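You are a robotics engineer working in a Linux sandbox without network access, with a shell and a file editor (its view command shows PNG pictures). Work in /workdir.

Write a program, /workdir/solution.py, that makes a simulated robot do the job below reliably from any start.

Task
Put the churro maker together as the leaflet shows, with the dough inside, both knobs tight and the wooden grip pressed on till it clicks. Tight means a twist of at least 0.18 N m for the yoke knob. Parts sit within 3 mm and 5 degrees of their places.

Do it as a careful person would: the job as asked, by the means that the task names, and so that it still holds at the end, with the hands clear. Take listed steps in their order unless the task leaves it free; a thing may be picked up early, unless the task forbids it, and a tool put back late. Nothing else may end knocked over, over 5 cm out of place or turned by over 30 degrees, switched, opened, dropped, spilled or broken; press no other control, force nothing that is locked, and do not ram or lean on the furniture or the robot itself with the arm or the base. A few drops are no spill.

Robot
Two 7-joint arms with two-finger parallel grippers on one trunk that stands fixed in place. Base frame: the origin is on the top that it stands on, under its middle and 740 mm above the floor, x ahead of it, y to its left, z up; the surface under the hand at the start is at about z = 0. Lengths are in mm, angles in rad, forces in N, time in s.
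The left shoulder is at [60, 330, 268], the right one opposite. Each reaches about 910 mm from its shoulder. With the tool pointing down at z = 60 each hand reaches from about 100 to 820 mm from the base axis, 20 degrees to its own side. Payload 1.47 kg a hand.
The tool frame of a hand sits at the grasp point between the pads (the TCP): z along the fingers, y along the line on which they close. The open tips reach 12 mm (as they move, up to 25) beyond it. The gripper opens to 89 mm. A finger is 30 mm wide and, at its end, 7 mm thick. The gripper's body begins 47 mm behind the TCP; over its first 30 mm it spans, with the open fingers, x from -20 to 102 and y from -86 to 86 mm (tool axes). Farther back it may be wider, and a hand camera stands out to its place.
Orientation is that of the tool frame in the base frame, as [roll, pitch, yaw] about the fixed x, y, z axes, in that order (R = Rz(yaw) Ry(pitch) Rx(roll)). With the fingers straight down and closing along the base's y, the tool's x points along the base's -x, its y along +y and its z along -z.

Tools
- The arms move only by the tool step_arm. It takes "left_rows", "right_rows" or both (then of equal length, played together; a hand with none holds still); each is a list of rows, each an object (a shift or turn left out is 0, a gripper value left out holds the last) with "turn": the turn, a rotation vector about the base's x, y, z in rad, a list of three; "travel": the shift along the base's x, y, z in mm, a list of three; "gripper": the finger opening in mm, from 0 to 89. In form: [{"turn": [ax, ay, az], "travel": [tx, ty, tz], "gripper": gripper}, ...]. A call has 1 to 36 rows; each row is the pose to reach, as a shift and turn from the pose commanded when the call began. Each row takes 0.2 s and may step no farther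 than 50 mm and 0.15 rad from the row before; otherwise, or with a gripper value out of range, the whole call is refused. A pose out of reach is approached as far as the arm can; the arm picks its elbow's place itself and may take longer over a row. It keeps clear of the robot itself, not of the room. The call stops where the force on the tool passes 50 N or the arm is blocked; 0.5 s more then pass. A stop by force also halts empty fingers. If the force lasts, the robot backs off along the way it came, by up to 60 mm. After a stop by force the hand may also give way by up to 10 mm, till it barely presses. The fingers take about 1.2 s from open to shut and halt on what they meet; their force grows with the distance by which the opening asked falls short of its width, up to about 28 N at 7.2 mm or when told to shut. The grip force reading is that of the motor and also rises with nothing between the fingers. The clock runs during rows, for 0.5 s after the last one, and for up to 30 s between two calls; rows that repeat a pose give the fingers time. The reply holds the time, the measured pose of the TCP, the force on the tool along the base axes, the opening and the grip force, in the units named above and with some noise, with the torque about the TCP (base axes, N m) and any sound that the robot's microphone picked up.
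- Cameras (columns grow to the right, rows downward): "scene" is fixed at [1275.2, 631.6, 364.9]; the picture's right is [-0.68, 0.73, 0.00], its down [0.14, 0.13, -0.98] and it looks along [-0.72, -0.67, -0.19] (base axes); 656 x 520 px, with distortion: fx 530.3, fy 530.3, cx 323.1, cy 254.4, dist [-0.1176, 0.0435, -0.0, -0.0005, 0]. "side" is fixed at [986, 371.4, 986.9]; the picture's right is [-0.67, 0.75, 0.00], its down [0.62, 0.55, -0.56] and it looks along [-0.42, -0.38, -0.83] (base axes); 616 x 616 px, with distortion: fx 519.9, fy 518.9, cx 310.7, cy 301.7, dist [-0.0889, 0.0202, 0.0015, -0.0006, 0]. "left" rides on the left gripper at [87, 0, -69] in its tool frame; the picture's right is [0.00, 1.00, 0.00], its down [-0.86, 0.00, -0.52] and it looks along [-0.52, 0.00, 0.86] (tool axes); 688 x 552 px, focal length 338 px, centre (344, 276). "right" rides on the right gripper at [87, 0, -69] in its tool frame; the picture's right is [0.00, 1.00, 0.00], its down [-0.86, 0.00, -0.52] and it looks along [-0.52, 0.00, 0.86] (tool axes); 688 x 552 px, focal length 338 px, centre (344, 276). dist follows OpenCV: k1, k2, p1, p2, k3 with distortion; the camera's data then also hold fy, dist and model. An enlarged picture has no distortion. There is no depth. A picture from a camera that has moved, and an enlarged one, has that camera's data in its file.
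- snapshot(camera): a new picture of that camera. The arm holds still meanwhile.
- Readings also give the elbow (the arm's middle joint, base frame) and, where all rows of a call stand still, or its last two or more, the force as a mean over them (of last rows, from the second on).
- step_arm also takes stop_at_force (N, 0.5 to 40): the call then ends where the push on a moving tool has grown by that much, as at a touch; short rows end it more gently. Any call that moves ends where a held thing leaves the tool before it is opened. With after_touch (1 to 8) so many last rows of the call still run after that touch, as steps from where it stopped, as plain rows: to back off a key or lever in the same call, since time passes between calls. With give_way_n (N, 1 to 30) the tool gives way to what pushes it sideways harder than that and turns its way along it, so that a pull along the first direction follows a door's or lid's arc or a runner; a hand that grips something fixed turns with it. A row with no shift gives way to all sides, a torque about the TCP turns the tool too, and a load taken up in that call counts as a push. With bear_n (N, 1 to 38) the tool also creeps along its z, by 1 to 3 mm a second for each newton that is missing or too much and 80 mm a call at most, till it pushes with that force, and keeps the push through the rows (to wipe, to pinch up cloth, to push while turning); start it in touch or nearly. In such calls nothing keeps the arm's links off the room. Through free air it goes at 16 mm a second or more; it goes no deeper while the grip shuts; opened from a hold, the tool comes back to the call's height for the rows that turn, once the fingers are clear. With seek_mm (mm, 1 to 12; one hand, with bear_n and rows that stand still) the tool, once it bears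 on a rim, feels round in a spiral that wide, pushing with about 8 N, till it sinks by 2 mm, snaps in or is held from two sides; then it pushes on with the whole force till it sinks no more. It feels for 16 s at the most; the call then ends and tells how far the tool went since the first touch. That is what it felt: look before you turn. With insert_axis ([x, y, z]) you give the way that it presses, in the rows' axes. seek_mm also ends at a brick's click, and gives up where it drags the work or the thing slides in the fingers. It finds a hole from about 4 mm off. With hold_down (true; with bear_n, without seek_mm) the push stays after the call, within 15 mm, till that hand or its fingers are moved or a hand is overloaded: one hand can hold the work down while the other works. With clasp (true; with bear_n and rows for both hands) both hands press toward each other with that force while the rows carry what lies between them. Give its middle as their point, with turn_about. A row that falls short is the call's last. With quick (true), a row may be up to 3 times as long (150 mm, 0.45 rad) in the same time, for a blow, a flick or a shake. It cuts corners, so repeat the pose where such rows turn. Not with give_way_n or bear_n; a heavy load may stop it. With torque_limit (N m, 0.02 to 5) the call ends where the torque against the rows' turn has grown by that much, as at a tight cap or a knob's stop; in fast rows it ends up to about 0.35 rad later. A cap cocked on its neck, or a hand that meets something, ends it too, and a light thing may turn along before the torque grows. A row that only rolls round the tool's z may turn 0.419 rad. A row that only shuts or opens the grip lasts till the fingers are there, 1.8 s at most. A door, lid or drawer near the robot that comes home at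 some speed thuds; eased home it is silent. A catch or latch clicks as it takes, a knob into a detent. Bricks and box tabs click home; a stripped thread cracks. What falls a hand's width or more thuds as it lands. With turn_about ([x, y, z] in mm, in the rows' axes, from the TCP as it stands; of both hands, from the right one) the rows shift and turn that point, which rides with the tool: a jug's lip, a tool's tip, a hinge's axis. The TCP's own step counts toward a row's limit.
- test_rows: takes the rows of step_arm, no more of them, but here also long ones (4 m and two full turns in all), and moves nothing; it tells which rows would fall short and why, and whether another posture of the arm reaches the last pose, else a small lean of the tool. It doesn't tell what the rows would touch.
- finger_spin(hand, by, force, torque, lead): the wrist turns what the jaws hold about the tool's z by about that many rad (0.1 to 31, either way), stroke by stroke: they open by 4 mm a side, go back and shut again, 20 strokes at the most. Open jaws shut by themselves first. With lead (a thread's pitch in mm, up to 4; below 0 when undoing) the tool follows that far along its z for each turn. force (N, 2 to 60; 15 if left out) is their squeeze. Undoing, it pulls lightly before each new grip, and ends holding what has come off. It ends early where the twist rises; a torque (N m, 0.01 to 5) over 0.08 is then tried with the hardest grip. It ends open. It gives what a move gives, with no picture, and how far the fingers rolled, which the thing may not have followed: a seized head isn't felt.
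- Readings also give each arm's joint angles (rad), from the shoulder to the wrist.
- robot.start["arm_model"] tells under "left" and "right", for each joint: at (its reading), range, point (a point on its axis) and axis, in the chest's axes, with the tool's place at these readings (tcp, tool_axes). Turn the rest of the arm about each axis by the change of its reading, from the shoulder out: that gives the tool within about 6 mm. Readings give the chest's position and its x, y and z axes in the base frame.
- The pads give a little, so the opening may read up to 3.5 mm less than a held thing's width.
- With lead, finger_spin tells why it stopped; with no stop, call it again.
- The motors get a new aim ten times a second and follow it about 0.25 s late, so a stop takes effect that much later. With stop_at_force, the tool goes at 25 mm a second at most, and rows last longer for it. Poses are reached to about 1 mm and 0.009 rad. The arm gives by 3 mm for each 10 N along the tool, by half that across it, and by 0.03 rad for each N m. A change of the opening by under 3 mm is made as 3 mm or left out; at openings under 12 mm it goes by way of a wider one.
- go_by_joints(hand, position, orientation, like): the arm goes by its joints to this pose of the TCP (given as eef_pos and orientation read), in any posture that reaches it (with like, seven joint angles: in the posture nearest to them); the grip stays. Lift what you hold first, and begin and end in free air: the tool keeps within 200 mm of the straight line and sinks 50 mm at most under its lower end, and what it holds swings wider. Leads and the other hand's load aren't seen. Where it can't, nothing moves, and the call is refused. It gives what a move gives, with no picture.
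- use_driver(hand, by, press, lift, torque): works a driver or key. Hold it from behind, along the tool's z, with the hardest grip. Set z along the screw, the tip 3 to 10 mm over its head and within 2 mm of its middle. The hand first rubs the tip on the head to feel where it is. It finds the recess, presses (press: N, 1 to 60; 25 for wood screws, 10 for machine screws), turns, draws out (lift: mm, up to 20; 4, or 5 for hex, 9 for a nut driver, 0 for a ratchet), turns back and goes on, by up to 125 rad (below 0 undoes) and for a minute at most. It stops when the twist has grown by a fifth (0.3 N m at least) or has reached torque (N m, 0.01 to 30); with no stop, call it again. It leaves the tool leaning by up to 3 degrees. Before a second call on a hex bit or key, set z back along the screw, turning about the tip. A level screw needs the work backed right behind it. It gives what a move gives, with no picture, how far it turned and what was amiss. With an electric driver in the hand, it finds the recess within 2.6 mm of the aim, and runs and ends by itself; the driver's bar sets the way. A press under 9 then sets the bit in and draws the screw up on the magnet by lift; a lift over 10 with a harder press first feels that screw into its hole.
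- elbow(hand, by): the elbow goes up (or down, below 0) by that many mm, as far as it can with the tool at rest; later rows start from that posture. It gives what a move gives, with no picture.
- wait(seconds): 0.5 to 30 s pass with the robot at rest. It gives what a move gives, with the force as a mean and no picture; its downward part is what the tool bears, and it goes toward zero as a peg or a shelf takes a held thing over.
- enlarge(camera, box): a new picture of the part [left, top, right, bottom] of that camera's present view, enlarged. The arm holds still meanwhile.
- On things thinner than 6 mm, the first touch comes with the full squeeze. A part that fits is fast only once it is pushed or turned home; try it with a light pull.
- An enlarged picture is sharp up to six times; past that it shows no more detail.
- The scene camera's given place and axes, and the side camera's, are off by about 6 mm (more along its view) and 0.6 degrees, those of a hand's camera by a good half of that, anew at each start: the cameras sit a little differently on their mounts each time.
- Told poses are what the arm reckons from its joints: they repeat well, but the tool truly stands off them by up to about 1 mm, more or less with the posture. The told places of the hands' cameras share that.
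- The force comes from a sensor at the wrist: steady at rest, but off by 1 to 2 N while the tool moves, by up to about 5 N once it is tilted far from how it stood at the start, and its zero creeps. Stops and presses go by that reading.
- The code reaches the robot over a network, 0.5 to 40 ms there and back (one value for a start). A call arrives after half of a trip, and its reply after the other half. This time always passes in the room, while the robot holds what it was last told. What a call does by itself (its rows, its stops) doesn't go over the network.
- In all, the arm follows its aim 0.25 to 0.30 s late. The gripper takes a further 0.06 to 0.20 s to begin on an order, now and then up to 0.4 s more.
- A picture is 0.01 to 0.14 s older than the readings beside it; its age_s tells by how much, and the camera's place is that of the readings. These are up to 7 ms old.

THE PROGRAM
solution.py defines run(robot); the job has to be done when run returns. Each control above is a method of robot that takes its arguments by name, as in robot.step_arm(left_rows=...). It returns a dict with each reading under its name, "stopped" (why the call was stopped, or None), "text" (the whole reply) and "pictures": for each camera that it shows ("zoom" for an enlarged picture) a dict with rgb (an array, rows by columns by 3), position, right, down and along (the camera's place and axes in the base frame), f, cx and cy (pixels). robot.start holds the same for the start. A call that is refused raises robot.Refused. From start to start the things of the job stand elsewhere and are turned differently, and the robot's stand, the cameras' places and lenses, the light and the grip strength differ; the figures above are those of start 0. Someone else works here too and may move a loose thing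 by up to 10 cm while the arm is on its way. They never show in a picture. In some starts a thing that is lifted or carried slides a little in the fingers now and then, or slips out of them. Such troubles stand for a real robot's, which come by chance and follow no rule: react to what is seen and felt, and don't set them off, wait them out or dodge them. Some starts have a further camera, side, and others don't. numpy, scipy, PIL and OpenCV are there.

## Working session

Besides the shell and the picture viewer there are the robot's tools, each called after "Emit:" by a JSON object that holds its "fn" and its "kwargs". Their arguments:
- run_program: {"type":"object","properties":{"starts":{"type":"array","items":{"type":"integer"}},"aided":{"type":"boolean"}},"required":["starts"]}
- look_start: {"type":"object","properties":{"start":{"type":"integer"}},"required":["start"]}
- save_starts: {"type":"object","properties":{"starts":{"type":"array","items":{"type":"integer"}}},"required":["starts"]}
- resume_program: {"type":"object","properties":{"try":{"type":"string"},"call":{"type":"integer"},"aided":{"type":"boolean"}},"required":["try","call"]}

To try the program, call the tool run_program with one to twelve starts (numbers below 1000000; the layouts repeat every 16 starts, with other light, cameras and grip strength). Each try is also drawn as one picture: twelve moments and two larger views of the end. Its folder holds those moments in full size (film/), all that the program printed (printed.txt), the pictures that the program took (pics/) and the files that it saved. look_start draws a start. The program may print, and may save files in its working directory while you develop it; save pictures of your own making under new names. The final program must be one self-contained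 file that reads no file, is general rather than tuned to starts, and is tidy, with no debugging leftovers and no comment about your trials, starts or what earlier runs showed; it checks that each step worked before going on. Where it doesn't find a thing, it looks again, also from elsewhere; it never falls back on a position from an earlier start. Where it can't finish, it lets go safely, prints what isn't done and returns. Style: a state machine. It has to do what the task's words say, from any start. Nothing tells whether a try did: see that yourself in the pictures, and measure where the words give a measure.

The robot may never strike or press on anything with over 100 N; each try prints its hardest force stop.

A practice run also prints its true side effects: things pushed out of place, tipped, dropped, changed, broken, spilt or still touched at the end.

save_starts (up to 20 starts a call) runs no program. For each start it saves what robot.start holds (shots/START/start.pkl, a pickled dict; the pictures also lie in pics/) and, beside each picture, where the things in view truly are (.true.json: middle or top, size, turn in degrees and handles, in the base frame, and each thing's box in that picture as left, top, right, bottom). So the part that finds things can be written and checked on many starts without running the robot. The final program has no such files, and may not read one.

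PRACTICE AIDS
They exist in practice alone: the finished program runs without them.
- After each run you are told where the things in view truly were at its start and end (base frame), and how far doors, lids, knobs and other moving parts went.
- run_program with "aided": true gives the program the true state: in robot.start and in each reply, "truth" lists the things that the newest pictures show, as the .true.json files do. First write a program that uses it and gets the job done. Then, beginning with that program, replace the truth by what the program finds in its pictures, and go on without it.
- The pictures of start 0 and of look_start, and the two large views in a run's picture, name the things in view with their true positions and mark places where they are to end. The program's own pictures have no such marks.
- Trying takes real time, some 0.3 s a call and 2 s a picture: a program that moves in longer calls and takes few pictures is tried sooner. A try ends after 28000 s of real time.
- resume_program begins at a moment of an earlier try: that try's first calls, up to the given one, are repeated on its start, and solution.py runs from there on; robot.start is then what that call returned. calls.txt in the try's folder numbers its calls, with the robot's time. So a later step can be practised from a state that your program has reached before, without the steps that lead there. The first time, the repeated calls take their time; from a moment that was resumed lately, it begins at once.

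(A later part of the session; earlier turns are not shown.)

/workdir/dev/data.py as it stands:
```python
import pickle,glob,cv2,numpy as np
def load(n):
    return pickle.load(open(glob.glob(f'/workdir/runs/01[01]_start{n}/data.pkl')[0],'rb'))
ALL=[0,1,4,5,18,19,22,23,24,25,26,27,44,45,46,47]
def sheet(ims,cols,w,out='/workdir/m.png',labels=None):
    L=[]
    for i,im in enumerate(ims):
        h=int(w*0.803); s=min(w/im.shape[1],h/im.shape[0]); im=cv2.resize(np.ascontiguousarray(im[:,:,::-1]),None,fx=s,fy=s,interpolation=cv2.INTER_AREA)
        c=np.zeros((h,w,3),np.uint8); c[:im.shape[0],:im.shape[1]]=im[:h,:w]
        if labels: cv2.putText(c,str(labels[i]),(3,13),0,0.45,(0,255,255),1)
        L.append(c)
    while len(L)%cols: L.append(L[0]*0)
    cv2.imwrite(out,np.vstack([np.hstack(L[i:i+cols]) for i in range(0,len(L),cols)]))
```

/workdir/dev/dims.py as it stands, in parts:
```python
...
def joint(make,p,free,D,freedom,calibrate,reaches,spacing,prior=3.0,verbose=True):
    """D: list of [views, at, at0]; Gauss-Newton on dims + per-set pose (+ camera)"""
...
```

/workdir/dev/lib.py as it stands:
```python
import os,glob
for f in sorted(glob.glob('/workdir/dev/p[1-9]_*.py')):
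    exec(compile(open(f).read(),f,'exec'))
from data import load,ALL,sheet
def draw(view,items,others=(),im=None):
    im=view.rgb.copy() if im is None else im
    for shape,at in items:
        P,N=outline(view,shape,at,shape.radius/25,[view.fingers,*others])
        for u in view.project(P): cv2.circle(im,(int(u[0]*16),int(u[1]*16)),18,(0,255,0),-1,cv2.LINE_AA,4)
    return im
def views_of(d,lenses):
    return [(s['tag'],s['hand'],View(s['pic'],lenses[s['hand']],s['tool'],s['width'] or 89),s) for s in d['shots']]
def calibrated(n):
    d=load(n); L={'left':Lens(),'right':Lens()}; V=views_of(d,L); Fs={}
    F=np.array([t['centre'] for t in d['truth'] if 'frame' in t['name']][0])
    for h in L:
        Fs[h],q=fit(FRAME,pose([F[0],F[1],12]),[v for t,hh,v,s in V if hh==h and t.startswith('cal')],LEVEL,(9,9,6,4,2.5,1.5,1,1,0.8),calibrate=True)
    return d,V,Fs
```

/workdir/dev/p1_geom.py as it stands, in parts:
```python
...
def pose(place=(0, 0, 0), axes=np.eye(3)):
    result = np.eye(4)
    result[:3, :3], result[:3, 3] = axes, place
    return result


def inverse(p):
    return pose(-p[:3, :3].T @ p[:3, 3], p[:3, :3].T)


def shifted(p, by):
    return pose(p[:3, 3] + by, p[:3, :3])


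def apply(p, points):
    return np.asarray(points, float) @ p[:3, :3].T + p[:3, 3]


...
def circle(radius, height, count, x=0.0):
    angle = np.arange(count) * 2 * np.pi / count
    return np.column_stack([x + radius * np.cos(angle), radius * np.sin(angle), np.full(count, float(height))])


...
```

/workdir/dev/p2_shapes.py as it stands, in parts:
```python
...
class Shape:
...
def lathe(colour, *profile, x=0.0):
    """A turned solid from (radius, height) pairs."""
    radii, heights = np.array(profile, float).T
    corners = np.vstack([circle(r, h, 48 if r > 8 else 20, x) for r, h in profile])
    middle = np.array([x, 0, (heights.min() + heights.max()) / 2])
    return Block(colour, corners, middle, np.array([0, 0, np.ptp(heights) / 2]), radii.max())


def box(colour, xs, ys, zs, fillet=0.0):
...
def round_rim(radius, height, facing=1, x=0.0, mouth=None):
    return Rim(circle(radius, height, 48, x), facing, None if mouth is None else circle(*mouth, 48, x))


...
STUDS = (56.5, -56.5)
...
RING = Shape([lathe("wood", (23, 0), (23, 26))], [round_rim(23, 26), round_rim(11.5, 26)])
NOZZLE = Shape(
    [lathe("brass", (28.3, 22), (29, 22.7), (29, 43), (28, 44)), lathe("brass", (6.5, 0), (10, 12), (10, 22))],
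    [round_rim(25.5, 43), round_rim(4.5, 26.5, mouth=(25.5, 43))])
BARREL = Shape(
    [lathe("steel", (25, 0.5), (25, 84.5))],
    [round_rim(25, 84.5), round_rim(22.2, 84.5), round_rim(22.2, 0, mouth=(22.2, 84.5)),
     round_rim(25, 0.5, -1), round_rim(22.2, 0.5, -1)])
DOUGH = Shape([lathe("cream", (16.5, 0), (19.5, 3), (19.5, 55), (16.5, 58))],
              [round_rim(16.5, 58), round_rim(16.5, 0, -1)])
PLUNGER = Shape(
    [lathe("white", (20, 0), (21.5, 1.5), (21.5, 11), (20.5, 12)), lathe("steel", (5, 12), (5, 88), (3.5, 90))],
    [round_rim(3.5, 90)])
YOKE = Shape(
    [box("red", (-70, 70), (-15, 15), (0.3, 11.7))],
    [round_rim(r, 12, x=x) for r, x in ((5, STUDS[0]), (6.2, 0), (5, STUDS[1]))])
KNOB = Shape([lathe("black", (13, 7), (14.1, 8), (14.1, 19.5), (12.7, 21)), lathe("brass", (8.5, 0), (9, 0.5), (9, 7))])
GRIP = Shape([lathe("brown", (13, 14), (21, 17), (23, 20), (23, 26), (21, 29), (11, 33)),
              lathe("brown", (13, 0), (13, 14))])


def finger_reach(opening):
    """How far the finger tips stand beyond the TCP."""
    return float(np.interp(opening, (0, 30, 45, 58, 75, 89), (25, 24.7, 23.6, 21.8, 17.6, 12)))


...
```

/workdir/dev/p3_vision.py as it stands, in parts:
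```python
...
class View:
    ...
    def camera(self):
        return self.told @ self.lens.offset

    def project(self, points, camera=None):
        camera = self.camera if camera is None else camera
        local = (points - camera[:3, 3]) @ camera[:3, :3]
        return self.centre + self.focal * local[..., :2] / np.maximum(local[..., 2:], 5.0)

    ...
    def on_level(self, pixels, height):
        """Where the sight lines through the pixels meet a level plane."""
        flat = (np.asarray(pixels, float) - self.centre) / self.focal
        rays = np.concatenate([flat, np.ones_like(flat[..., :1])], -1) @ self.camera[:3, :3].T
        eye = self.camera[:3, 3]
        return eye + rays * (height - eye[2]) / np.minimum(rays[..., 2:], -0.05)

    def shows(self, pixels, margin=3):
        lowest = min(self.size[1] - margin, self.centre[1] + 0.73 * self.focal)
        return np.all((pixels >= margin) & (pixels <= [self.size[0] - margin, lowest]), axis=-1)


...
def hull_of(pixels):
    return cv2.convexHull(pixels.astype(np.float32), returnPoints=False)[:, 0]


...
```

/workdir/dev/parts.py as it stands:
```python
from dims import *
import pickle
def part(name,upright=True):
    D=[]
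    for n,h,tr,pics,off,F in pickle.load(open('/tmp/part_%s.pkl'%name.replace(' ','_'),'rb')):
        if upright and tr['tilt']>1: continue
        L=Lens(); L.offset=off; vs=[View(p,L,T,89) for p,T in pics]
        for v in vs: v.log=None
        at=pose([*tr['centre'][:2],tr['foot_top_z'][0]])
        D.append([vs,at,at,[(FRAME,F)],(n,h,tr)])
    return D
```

View /workdir/m.png

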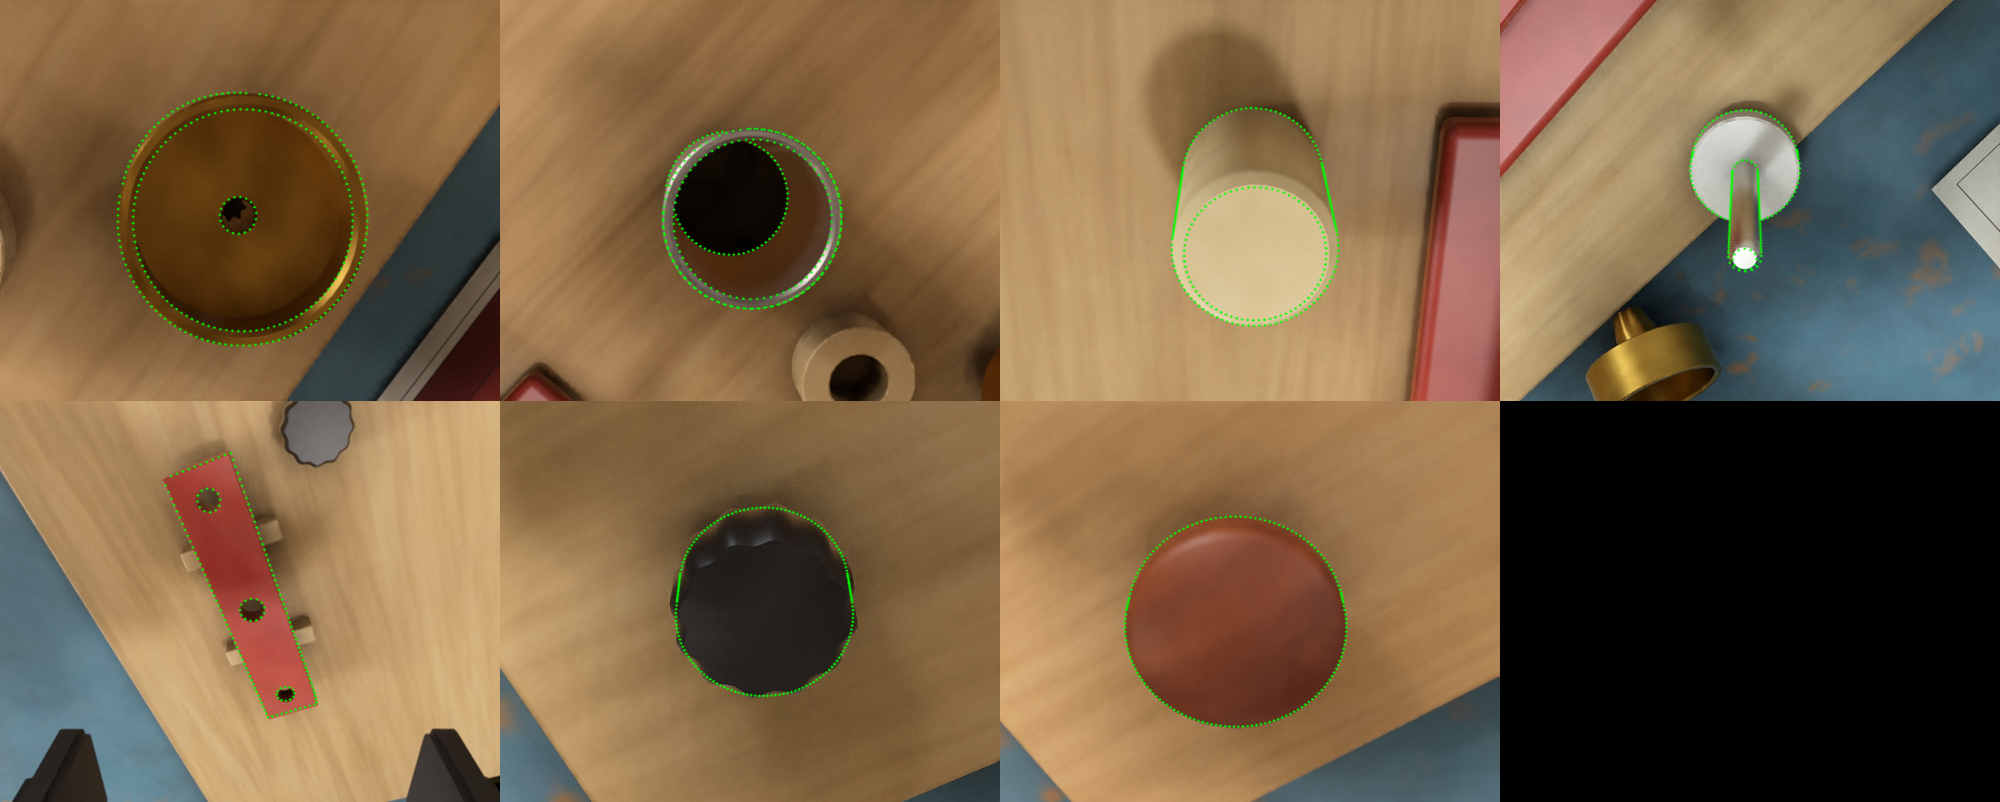

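```bash
cd /workdir/dev; cat > t_dim2.py <<'E'
from parts import *
M={
'star nozzle':(lambda p:Shape([lathe("brass",(p['R'],p['h0']),(p['R'],p['h1'])), lathe("brass", (6.5, 0), (10, 12), (10, 22))],[round_rim(p['ri'],p['hi']),round_rim(p['rf'],p['hf'],mouth=(p['ri'],p['hi'])),round_rim(p['ro'],p['hf'],mouth=(p['ri'],p['hi']))]),dict(R=29,h0=21.5,h1=43.5,ri=25.5,hi=43,rf=4.5,hf=26.5,ro=25.3)),
'dough barrel':(lambda p:Shape([lathe("steel",(p['R'],p['h0']),(p['R'],p['h1']))],[round_rim(p['R'],p['h1']),round_rim(p['ri'],p['hi']),round_rim(p['rb'],p['hb'],mouth=(p['ri'],p['hi']))]),dict(R=25,h0=.5,h1=84.5,ri=22.2,hi=84.5,rb=22.2,hb=0)),
'roll of dough':(lambda p:Shape([lathe("cream",(p['r'],0),(p['R'],p['h0']),(p['R'],p['h1']),(p['r'],p['H']))],[round_rim(p['r'],p['H'])]),dict(r=16.5,R=19.5,h0=3,h1=55,H=58)),
'plunger':(lambda p:Shape([lathe("white",(p['R'],p['h0']),(p['R'],p['h1'])), lathe("steel",(p['r'],12),(p['r'],p['h2']),(p['t'],p['H']))],[round_rim(p['t'],p['H'])]),dict(R=21.5,h0=1.5,h1=11.5,r=5,h2=88,t=3.5,H=90)),
'yoke bar':(lambda p:Shape([box("red",(-p['x'],p['x']),(-p['y'],p['y']),(p['h0'],p['h1']))],[round_rim(r,p['h2'],x=x) for r,x in((p['r'],p['s']),(p['rc'],0),(p['r'],-p['s']))]),dict(x=70,y=15,h0=.3,h1=11.7,h2=12,r=5,rc=6.2,s=56.5)),
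'yoke knob':(lambda p:Shape([lathe("black",(p['R'],p['h0']),(p['R'],p['h1'])), lathe("brass", (8.5, 0), (9, 0.5), (9, 7))]),dict(R=14.1,h0=8,h1=20)),
'plunger grip':(lambda p:Shape([lathe("brown",(13,14),(p['r0'],17),(p['R'],p['h0']),(p['R'],p['h1']),(p['r1'],29),(11,33)),lathe("brown", (13, 0), (13, 14))]),dict(r0=21,R=23,h0=20,h1=26,r1=21)),
}
for name,(make,p) in M.items():
    D=part(name); print(name)
    for e in D: e[1],q=fit(make(p),e[1],e[0],np.array([5,5,.3,1e-5,1e-5,.1]),(2.5,1.5,1,.8,.6),e[3])
    p=joint(make,p,list(p),D,np.array([2,2,.4,.002,.002,.1]),False,(1.2,1,.8,.7,.6,.6),make(p).radius/16,prior=1.5,verbose=False)
    joint(make,p,list(p),D,np.array([2,2,.4,.002,.002,.1]),False,(.6,),make(p).radius/16,prior=1.5)
    E=[e[1][:3,3]-e[2][:3,3] for e in D]; print(np.mean(E,0),np.std(E,0))
E
python t_dim2.py
```

```text
star nozzle
0.6 q 0.87 rms 0.09 R=29.05 h0=21.18 h1=43.21 ri=25.67 hi=41.71 rf=4.37 hf=25.48 ro=25.62
[-0.03  0.29 -0.  ] [0.55 0.53 0.29]
dough barrel
0.6 q 0.85 rms 0.11 R=25.31 h0=-0.49 h1=83.11 ri=22.15 hi=83.03 rb=21.88 hb=-0.81
[ 0.1   0.57 -0.  ] [0.55 0.72 0.32]
roll of dough
0.6 q 0.70 rms 0.08 r=17.12 R=19.57 h0=3.09 h1=54.16 H=57.44
[ 0.05  0.52 -0.  ] [0.58 0.5  0.32]
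plunger
0.6 q 0.81 rms 0.09 R=21.74 h0=1.64 h1=11.52 r=4.83 h2=86.79 t=3.68 H=89.32
[-0.04  0.53 -0.04] [0.53 0.67 0.15]
yoke bar
0.6 q 0.89 rms 0.10 x=70.25 y=14.67 h0=-2.40 h1=10.90 h2=10.82 r=4.74 rc=6.08 s=56.49
[-0.25  0.44 -0.  ] [0.48 0.42 0.23]
yoke knob
0.6 q 0.55 rms 0.14 R=14.18 h0=8.53 h1=18.79
[ 0.12  0.51 -0.  ] [0.5  0.54 0.07]
plunger grip
0.6 q 0.90 rms 0.09 r0=21.00 R=22.87 h0=19.02 h1=25.14 r1=20.87
[ 0.    0.52 -0.01] [0.57 0.66 0.37]
```

```bash
cd /workdir/dev; python - <<'E'
s=open('p2_shapes.py').read()
a=s.index('NOZZLE = Shape('); b=s.index('def finger_reach')
s=s[:a]+'''NOZZLE = Shape(
    [lathe("brass", (29, 21.7), (29, 43.7)), lathe("brass", (6.5, 0), (10, 12), (10, 21.7))],
    [round_rim(25.6, 42.3), round_rim(4.4, 26, mouth=(25.6, 42.3))])
BARREL = Shape(
    [lathe("steel", (25.2, 0.3), (25.2, 84))],
    [round_rim(25.2, 84), round_rim(22.1, 84), round_rim(22, 0, mouth=(22.1, 84)),
     round_rim(25.2, 0.3, -1), round_rim(22, 0.3, -1)])
DOUGH = Shape([lathe("cream", (17.1, 0), (19.5, 3.4), (19.5, 54.6), (17.1, 58))],
              [round_rim(17.1, 58), round_rim(17.1, 0, -1)])
PLUNGER = Shape(
    [lathe("white", (20, 0), (21.7, 2), (21.7, 12)), lathe("steel", (4.85, 12), (4.85, 87.5), (3.7, 90))],
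    [round_rim(3.7, 90)])
YOKE = Shape(
    [box("red", (-70.2, 70.2), (-14.7, 14.7), (0, 12))],
    [round_rim(r, 12, x=x) for r, x in ((4.75, STUDS[0]), (6.1, 0), (4.75, STUDS[1]))])
KNOB = Shape([lathe("black", (13, 7), (14.2, 8.7), (14.2, 19.3), (12.7, 21)),
              lathe("brass", (8.5, 0), (9, 0.5), (9, 7))])
GRIP = Shape([lathe("brown", (13, 14), (21, 17.3), (22.9, 19.6), (22.9, 25.7), (20.9, 29.4), (11, 33)),
              lathe("brown", (13, 0), (13, 14))])


'''+s[b:]
open('p2_shapes.py','w').write(s)
E
cat > t_bias.py <<'E'
from parts import *
for name,S in {'star nozzle':NOZZLE,'dough barrel':BARREL,'roll of dough':DOUGH,'plunger':PLUNGER,'yoke bar':YOKE,'yoke knob':KNOB,'plunger grip':GRIP}.items():
    D=part(name); E=[]
    for e in D:
        row=[];P=[]
        for v in e[0]:
            at,q=fit(S,e[1],[v],np.array([5,5,.001,1e-5,1e-5,.1]),(2.5,1.5,1,.8,.6),e[3])
            err=at[:3,3]-e[2][:3,3]-[0,.5,0]; P.append(err); row+=[*(err@v.tool[:3,:2])]
        at,q=fit(S,e[1],e[0],np.array([5,5,5,1e-5,1e-5,.1]),(2.5,1.5,1,.8,.6),e[3])
        E.append(row+[np.linalg.norm(P[0]-P[1]),at[2,3]-e[2][2,3],q])
    print('%14s'%name,len(E),np.mean(E,0),np.std(E,0))
E
python t_bias.py
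```

```text
   star nozzle 12 [ 0.29  0.35 -0.04  0.11  0.53 -0.26  0.86] [0.6  0.66 0.51 0.62 0.54 0.44 0.1 ]
  dough barrel 16 [-0.01  0.04  0.   -0.11  0.52 -0.28  0.83] [0.49 0.85 0.53 0.66 0.3  0.59 0.2 ]
 roll of dough 16 [ 0.18  0.03  0.11  0.01  0.35 -0.04  0.7 ] [0.49 0.56 0.57 0.49 0.24 0.63 0.06]
       plunger 15 [ 0.14 -0.04  0.08 -0.04  0.43 -0.38  0.81] [0.58 0.67 0.58 0.59 0.4  0.79 0.19]
      yoke bar 16 [ 0.56  0.24  0.16  0.18  0.53 -1.14  0.87] [0.48 0.49 0.56 0.33 0.15 0.4  0.07]
     yoke knob 30 [ 0.24  0.11  0.27  0.07  0.62 -1.21  0.56] [0.52 0.56 0.54 0.46 0.34 0.87 0.09]
  plunger grip 16 [ 0.26 -0.05  0.07  0.07  0.62 -0.55  0.89] [0.62 0.62 0.55 0.58 0.56 0.7  0.21]
```

```bash
cd /workdir/dev; cat > t.py <<'E'
from lib import *
ims=[];lab=[]
for n in ALL:
    d=load(n)
    ims.append([s for s in d['shots'] if s['tag']=='survey1'][0]['pic']['rgb']);lab.append(n)
    t0={(t['name'],i):np.array(t['centre']) for i,t in enumerate(d['truth'])}
    seen=set()
    for s in d['shots']:
        for t in s['truth'] or []:
            dd=min([np.linalg.norm(np.array(t['centre'])-c) for (nm,i),c in t0.items() if nm==t['name']]+[999])
            if dd>3 and t['name'] not in seen: seen.add(t['name']); print(n,s['tag'],s['tool'][:3,3].round(),t['name'],t['centre'],round(dd))
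sheet(ims,4,500,labels=lab)
E
python t.py
```

```text
1 survey2 [691. -41. 310.] leaflet [814.0, -311.0, 133.0] 999
4 survey2 [690. -40. 311.] leaflet [815.0, -322.0, 133.0] 999
5 survey1 [541. -40. 330.] leaflet [773.0, -323.0, 133.0] 999
18 survey2 [690. -40. 310.] leaflet [845.0, -327.0, 133.0] 999
19 survey2 [690. -40. 310.] leaflet [797.0, -321.0, 133.0] 999
22 survey1 [540. -39. 331.] leaflet [749.0, -330.0, 133.0] 999
23 survey2 [690. -40. 310.] leaflet [811.0, -327.0, 133.0] 999
24 survey1 [539. -39. 331.] leaflet [715.0, -319.0, 133.0] 999
26 survey2 [689. -40. 309.] leaflet [790.0, -338.0, 133.0] 999
27 survey2 [690. -40. 310.] leaflet [821.0, -322.0, 133.0] 999
45 survey2 [690. -40. 310.] leaflet [825.0, -335.0, 133.0] 999
47 survey1 [540. -40. 330.] leaflet [777.0, -320.0, 133.0] 999
```

View /workdir/m.png

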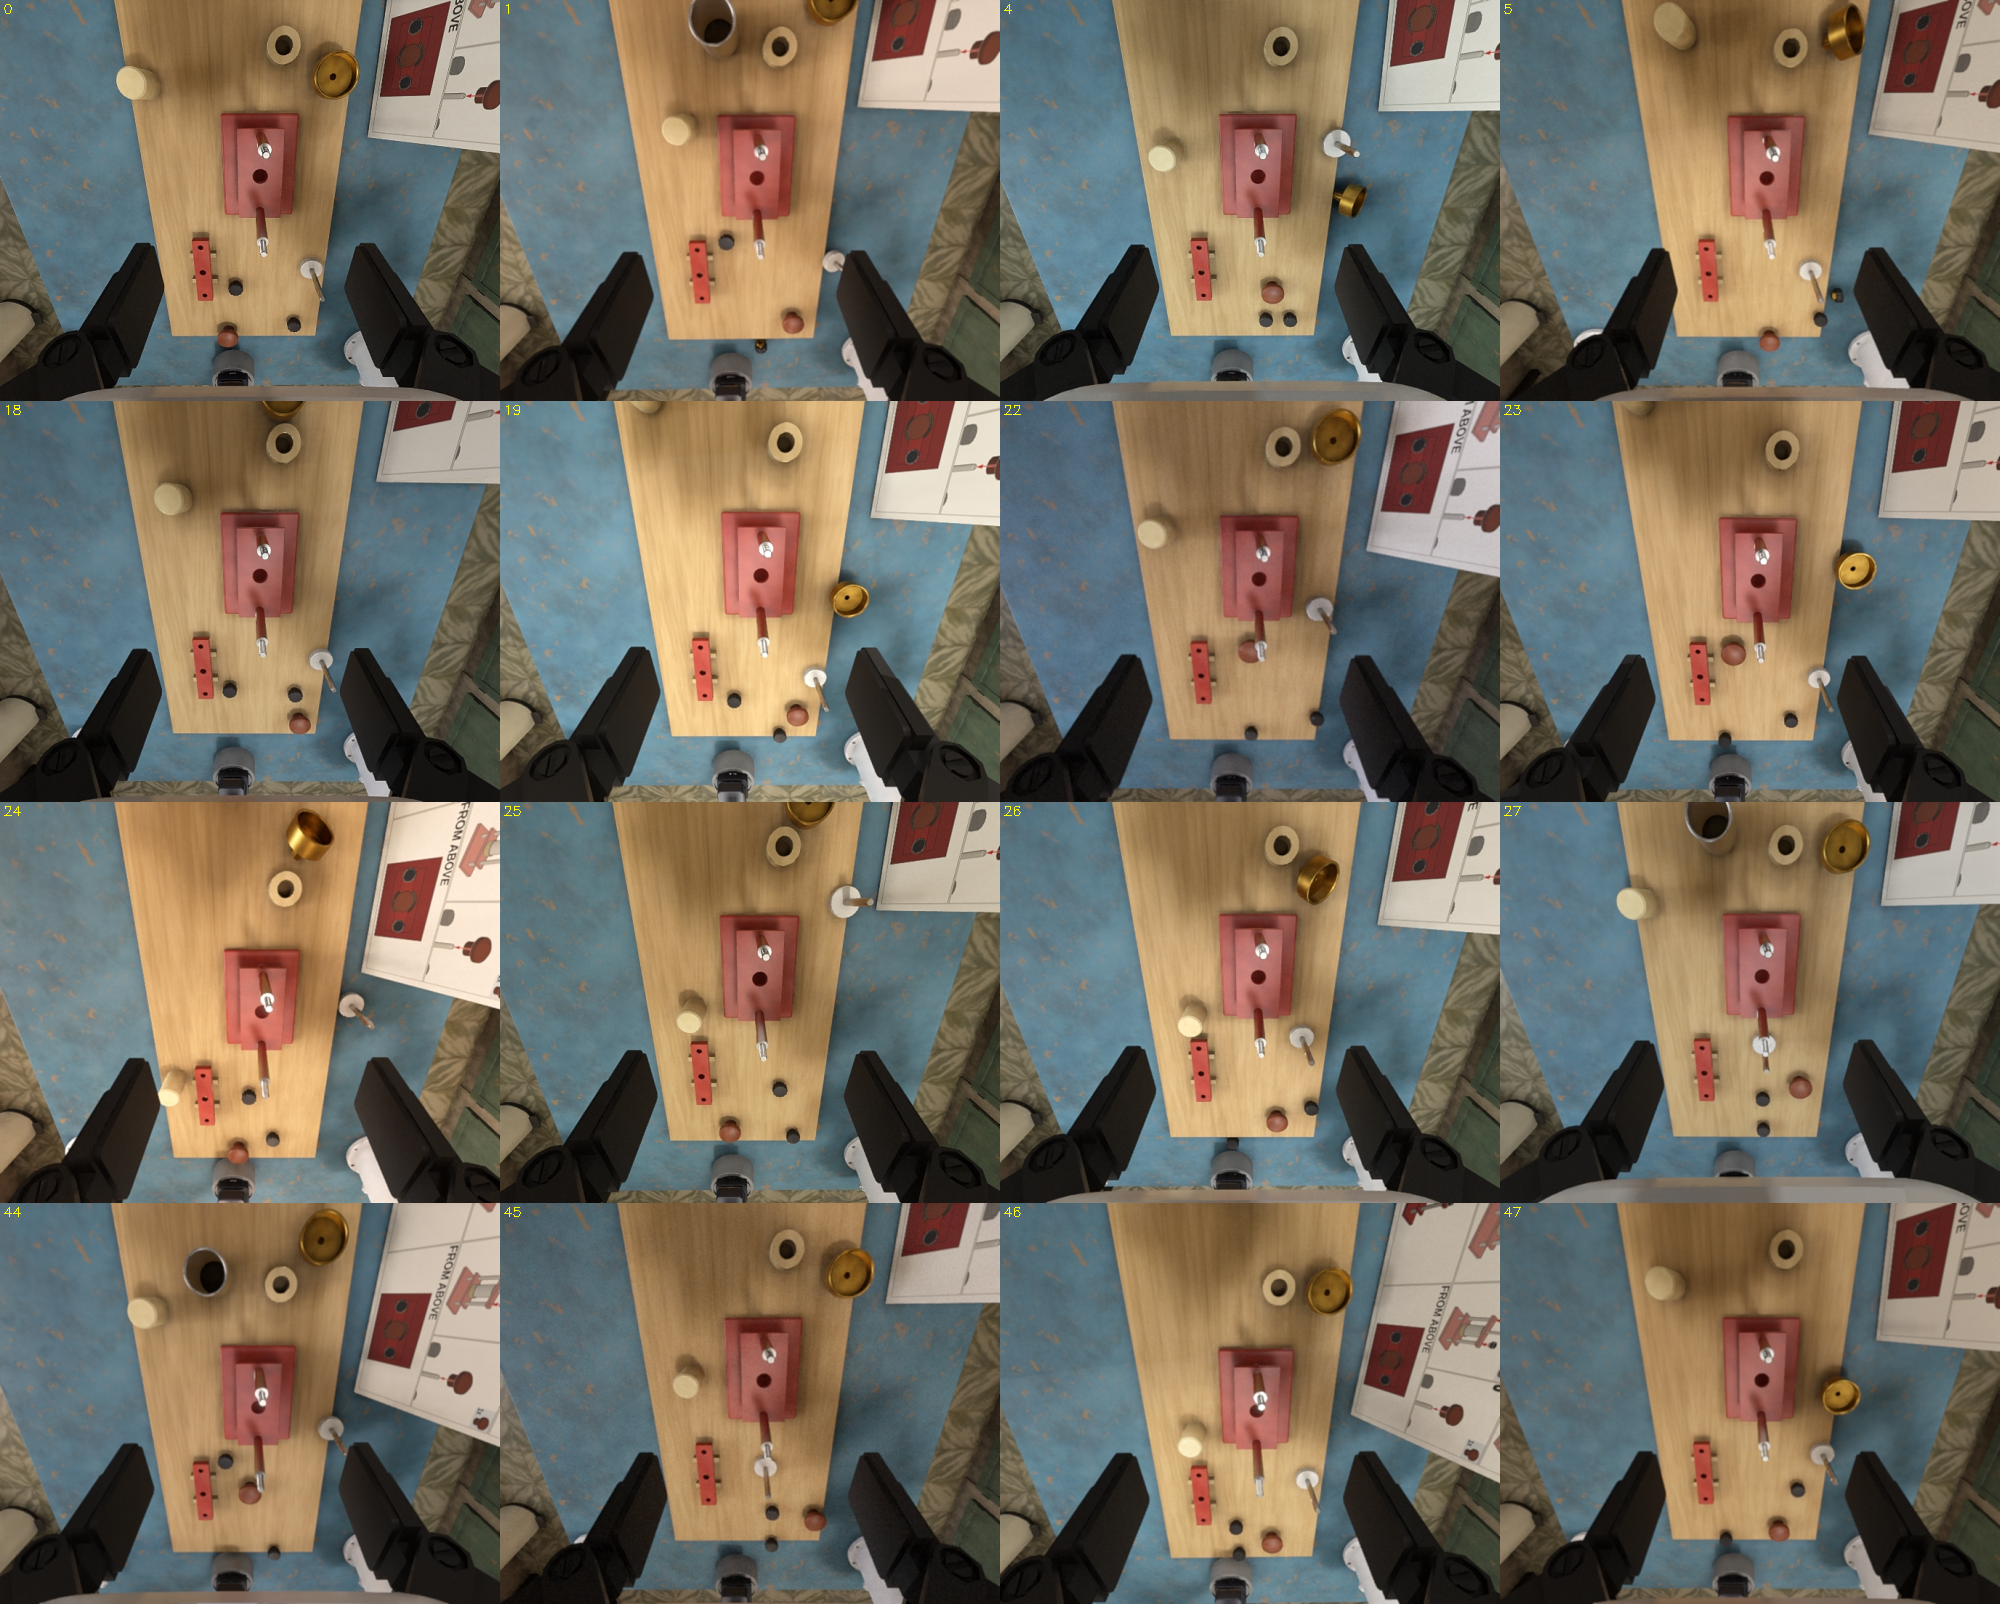

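```bash
cd /workdir/dev; cat > t_col.py <<'E'
from lib import *
import pickle
SH={'star nozzle':NOZZLE,'dough barrel':BARREL,'roll of dough':DOUGH,'plunger':PLUNGER,'yoke bar':YOKE,'yoke knob':KNOB,'plunger grip':GRIP}
rng=np.random.default_rng(0); out=[]
for n in ALL:
    d,V,Fs=calibrated(n); F=Fs['right']
    items=[(k['name'],SH[k['name']],pose([*k['centre'][:2],k['foot_top_z'][0]]),k['tilt']) for k in d['truth'] if k['name'] in SH]+[('frame',FRAME,F,0),('ring',RING,shifted(F,[160,-15,0]),0)]
    for t,h,v,s in V:
        if not(t.startswith('survey') or t.startswith('look') or t.startswith('cal')): continue
        lab=np.zeros(v.rgb.shape[:2],np.uint8); names=['none','table','wood']
        def poly(P,i):
            if (apply(inverse(v.camera),P)[:,2]<20).any(): return
            U=v.project(P); cv2.fillConvexPoly(lab,U[hull_of(U)].round().astype(np.int32),i)
        yy,xx=np.mgrid[:552,:688]; G=v.on_level(np.dstack([xx,yy]),12)-F[:3,3]
        lab[(abs(G[...,0])<420)&(G[...,1]>-165)&(G[...,1]<300)]=1
        lab[(abs(G[...,0])<415)&(abs(G[...,1]-30)<180)]=0
        lab[(abs(G[...,0])<395)&(abs(G[...,1]-30)<160)]=2
        bl=[(np.linalg.norm(apply(at,b.middle)-v.camera[:3,3]),nm,b,at,ti) for nm,S,at,ti in items+[('fingers',*v.fingers,0)] for b in S.blocks]
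        for _,nm,b,at,ti in sorted(bl,key=lambda x:-x[0]):
            names.append(nm+':'+b.colour if ti<2 else 'none'); poly(apply(at,b.corners),len(names)-1)
        lab[~v.shows(np.dstack([xx,yy]))]=0
        k=np.ones((5,5),np.uint8); lab[cv2.erode(lab,k)!=cv2.dilate(lab,k)]=0
        if (lab==2).sum()<5000: continue
        w=np.median(v.log[lab==2],0)
        for i,nm in enumerate(names):
            px=v.log[lab==i]
            if nm!='none' and len(px)>20: out.append((n,h,t,nm,w,px[rng.integers(len(px),size=150)]))
pickle.dump(out,open('/tmp/col.pkl','wb'))
E
python t_col.py; cat > t.py <<'E'
import pickle,numpy as np,cv2
np.set_printoptions(precision=2,suppress=True,linewidth=170)
o=pickle.load(open('/tmp/col.pkl','rb'))
M=np.array([[1/3,1/3,1/3],[1,-1,0],[0,1,-1]])
for n in (0,19,22,24):
  for h in('right','left'): print(n,h,[ (M@x[4]).round(2).tolist() for x in o if x[0]==n and x[1]==h and x[3]=='wood'][:7])
names=sorted({x[3] for x in o}); ims=[]
for nm in names:
    X=np.vstack([(x[5]-x[4])@M.T for x in o if x[3]==nm])
    print('%22s'%nm,*[np.percentile(X[:,k],[3,20,50,80,97]) for k in range(3)])
    im=np.zeros((400,500,3),np.uint8)
    for L,a,b in X[::max(1,len(X)//4000)]:
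        c=cv2.applyColorMap(np.uint8([[np.clip((L+2)/2.8*255,0,255)]]),cv2.COLORMAP_JET)[0,0]
        cv2.circle(im,(int(200+a*280),int(200-b*220)),1,c.tolist(),-1)
    cv2.line(im,(200,0),(200,400),(90,90,90));cv2.line(im,(0,200),(500,200),(90,90,90)); ims.append(im[:,:,::-1])
from data import sheet
sheet(ims,5,400,labels=names)
E
python t.py
```

```text
0 right [[4.96, 0.2, 0.35], [4.91, 0.21, 0.36], [4.82, 0.21, 0.37], [4.77, 0.22, 0.38], [5.0, 0.21, 0.36], [4.79, 0.22, 0.38], [4.79, 0.21, 0.37]]
0 left [[4.91, 0.25, 0.39], [5.05, 0.25, 0.39], [4.94, 0.25, 0.38], [4.95, 0.25, 0.39], [4.98, 0.25, 0.38]]
19 right [[5.19, 0.19, 0.34], [5.19, 0.19, 0.35], [5.05, 0.2, 0.37], [5.01, 0.2, 0.37], [5.17, 0.18, 0.34], [5.12, 0.2, 0.36], [5.06, 0.2, 0.37]]
19 left [[5.07, 0.2, 0.34], [5.03, 0.2, 0.33], [5.15, 0.2, 0.33], [5.05, 0.21, 0.35], [5.09, 0.19, 0.33]]
22 right [[4.98, 0.2, 0.3], [4.86, 0.2, 0.31], [4.78, 0.21, 0.32], [4.8, 0.21, 0.31], [4.83, 0.21, 0.31], [4.79, 0.21, 0.32], [4.85, 0.21, 0.32]]
22 left [[4.94, 0.14, 0.3], [5.0, 0.14, 0.29], [4.95, 0.14, 0.3], [4.89, 0.14, 0.3], [4.97, 0.13, 0.29]]
24 right [[5.12, 0.25, 0.39], [5.09, 0.26, 0.4], [4.97, 0.27, 0.42], [4.95, 0.26, 0.4], [5.06, 0.24, 0.39], [5.04, 0.26, 0.4], [5.01, 0.27, 0.42]]
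24 left [[5.08, 0.25, 0.39], [5.13, 0.24, 0.38], [5.18, 0.24, 0.38], [5.15, 0.24, 0.39], [5.11, 0.24, 0.39]]
    dough barrel:steel [-2.05 -1.01 -0.61 -0.33 -0.07] [-0.14 -0.02  0.02  0.06  0.14] [-0.28 -0.13  0.01  0.08  0.17]
         fingers:black [-1.97 -1.49 -1.26 -0.91  0.06] [-0.43 -0.17 -0.13 -0.09 -0.  ] [-0.43 -0.32 -0.28 -0.23 -0.05]
             frame:red [-1.05 -0.64 -0.4  -0.17  0.01] [0.19 0.34 0.49 0.6  0.74] [-0.29 -0.26 -0.22 -0.18 -0.1 ]
           frame:steel [-1.07 -0.75 -0.41  0.04  0.41] [-0.18 -0.15 -0.    0.51  0.8 ] [-0.33 -0.28 -0.2  -0.04  0.09]
    plunger grip:brown [-1.46 -0.85 -0.51 -0.34 -0.16] [0.11 0.22 0.28 0.34 0.41] [-0.21 -0.13 -0.06  0.03  0.12]
         plunger:steel [-0.67 -0.46 -0.29 -0.06  0.34] [-0.2  -0.13 -0.06  0.03  0.15] [-0.31 -0.24 -0.16 -0.01  0.07]
         plunger:white [-0.29  0.03  0.22  0.35  0.47] [-0.17 -0.16 -0.15 -0.12 -0.05] [-0.31 -0.29 -0.27 -0.25 -0.15]
             ring:wood [-1.56 -0.53 -0.24 -0.01  0.18] [-0.07 -0.03  0.01  0.04  0.09] [-0.08 -0.04  0.01  0.07  0.13]
   roll of dough:cream [-0.62 -0.31 -0.02  0.31  0.43] [-0.14 -0.11 -0.04  0.02  0.06] [-0.15 -0.09 -0.01  0.06  0.13]
     star nozzle:brass [-1.58 -1.1  -0.8  -0.38  0.12] [-0.1   0.07  0.15  0.25  0.34] [0.09 0.41 0.52 0.65 0.88]
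                 table [-0.61 -0.34 -0.18 -0.09  0.02] [-0.49 -0.45 -0.43 -0.39 -0.28] [-0.46 -0.44 -0.42 -0.4  -0.34]
                  wood [-0.45 -0.18 -0.    0.1   0.21] [-0.04 -0.02 -0.    0.02  0.05] [-0.04 -0.02  0.    0.03  0.08]
          yoke bar:red [-1.07 -0.6  -0.32 -0.23 -0.12] [0.25 0.48 0.55 0.63 0.73] [-0.25 -0.22 -0.19 -0.08  0.07]
       yoke knob:black [-1.46 -1.16 -0.83 -0.59 -0.3 ] [-0.17 -0.15 -0.12 -0.03  0.06] [-0.34 -0.31 -0.29 -0.18  0.01]
```

View /workdir/m.png

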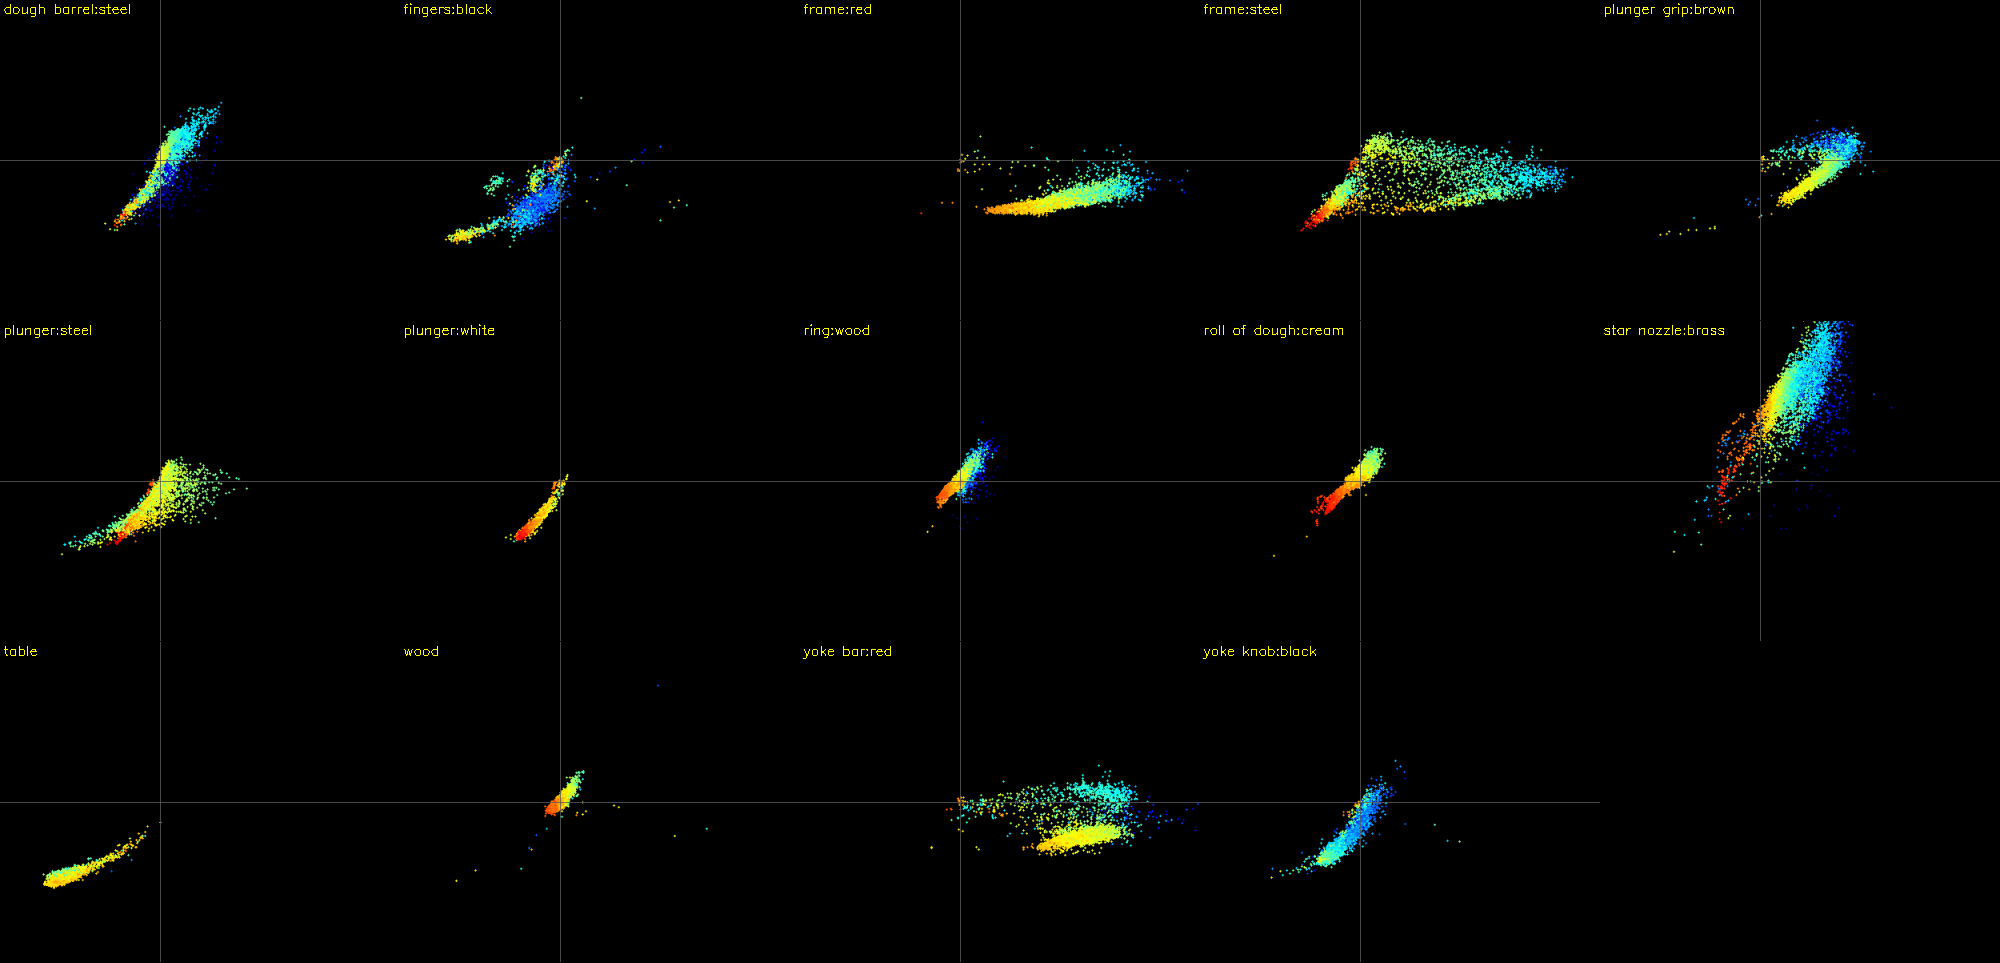

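```bash
cd /workdir/dev; cat > t.py <<'E'
from lib import *
import pickle
ims=[]
for n in (0,24):
    d=load(n)
    ims+=[s['pic']['rgb'] for s in d['shots'] if s['tag'] in('survey0','survey2')]
d,V,Fs=calibrated(0)
v=V[1][2]; print(v.on_level([[0,262],[128,552],[688,175],[590,480],[507,188],[530,5]],0))
for k in ('roll_of_dough_done','plunger_done','dough_barrel_held','yoke_bar_held'):
    ims.append(cv2.imread('/workdir/runs/008_start28/%s.png'%k)[:,:,::-1])
sheet(ims,4,500)
E
python t.py; python - <<'E'
import pickle
s=pickle.load(open('/workdir/shots/0/start.pkl','rb'))
print(s.keys())
for j in s['arm_model']['right']['joints'] if 'joints' in s['arm_model']['right'] else [s['arm_model']['right']]: print(j)
E
```

```text
[[ 465.16343013  409.62968774    0.        ]
 [-158.03520226  398.27622282    0.        ]
 [ 571.10789576 -447.50211632    0.        ]
 [  46.12962255 -477.02166247    0.        ]
 [ 556.90565034 -235.32331108    0.        ]
 [ 735.50112362 -225.6098599     0.        ]]
dict_keys(['stopped', 'text', 'time', 'left_eef_pos', 'left_orientation', 'left_ft_force', 'left_torque', 'left_width', 'left_finger_force', 'left_joint angles', 'left_elbow', 'right_eef_pos', 'right_orientation', 'right_ft_force', 'right_torque', 'right_width', 'right_finger_force', 'right_joint angles', 'right_elbow', 'chest position', 'chest axes', 'pictures', 'arm_model'])
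{'at': [1.40621, -0.5709, -0.83636, 2.15775, -0.41958, 1.40482, -2.4117], 'range': [[-3.05433, 3.05433], [-2.02458, 2.05949], [-3.05433, 3.05433], [-0.05236, 3.15905], [-3.05433, 3.05433], [-1.65806, 3.10669], [-3.05433, 3.05433]], 'point': [[60.0, -330.0, 0.0], [60.0, -330.0, 0.0], [34.1, -486.2, 246.6], [77.4, -463.4, 265.6], [359.0, -254.0, 279.1], [359.0, -254.0, 279.1], [415.7, -203.4, 182.2]], 'axis': [[0.0, 0.0, 1.0], [-0.9865, 0.1638, 0.0], [-0.0885, -0.5331, 0.8414], [-0.5589, 0.7258, 0.4011], [0.7356, 0.6572, -0.1644], [-0.6664, 0.7456, -0.0008], [0.0011, 0.0, -1.0]], 'slides': [False, False, False, False, False, False, False], 'tcp': [415.9, -203.4, 32.4], 'tool_axes': [[-1.0, 0.0005, -0.0011], [0.0005, 1.0, 0.0], [0.0011, 0.0, -1.0]]}
```

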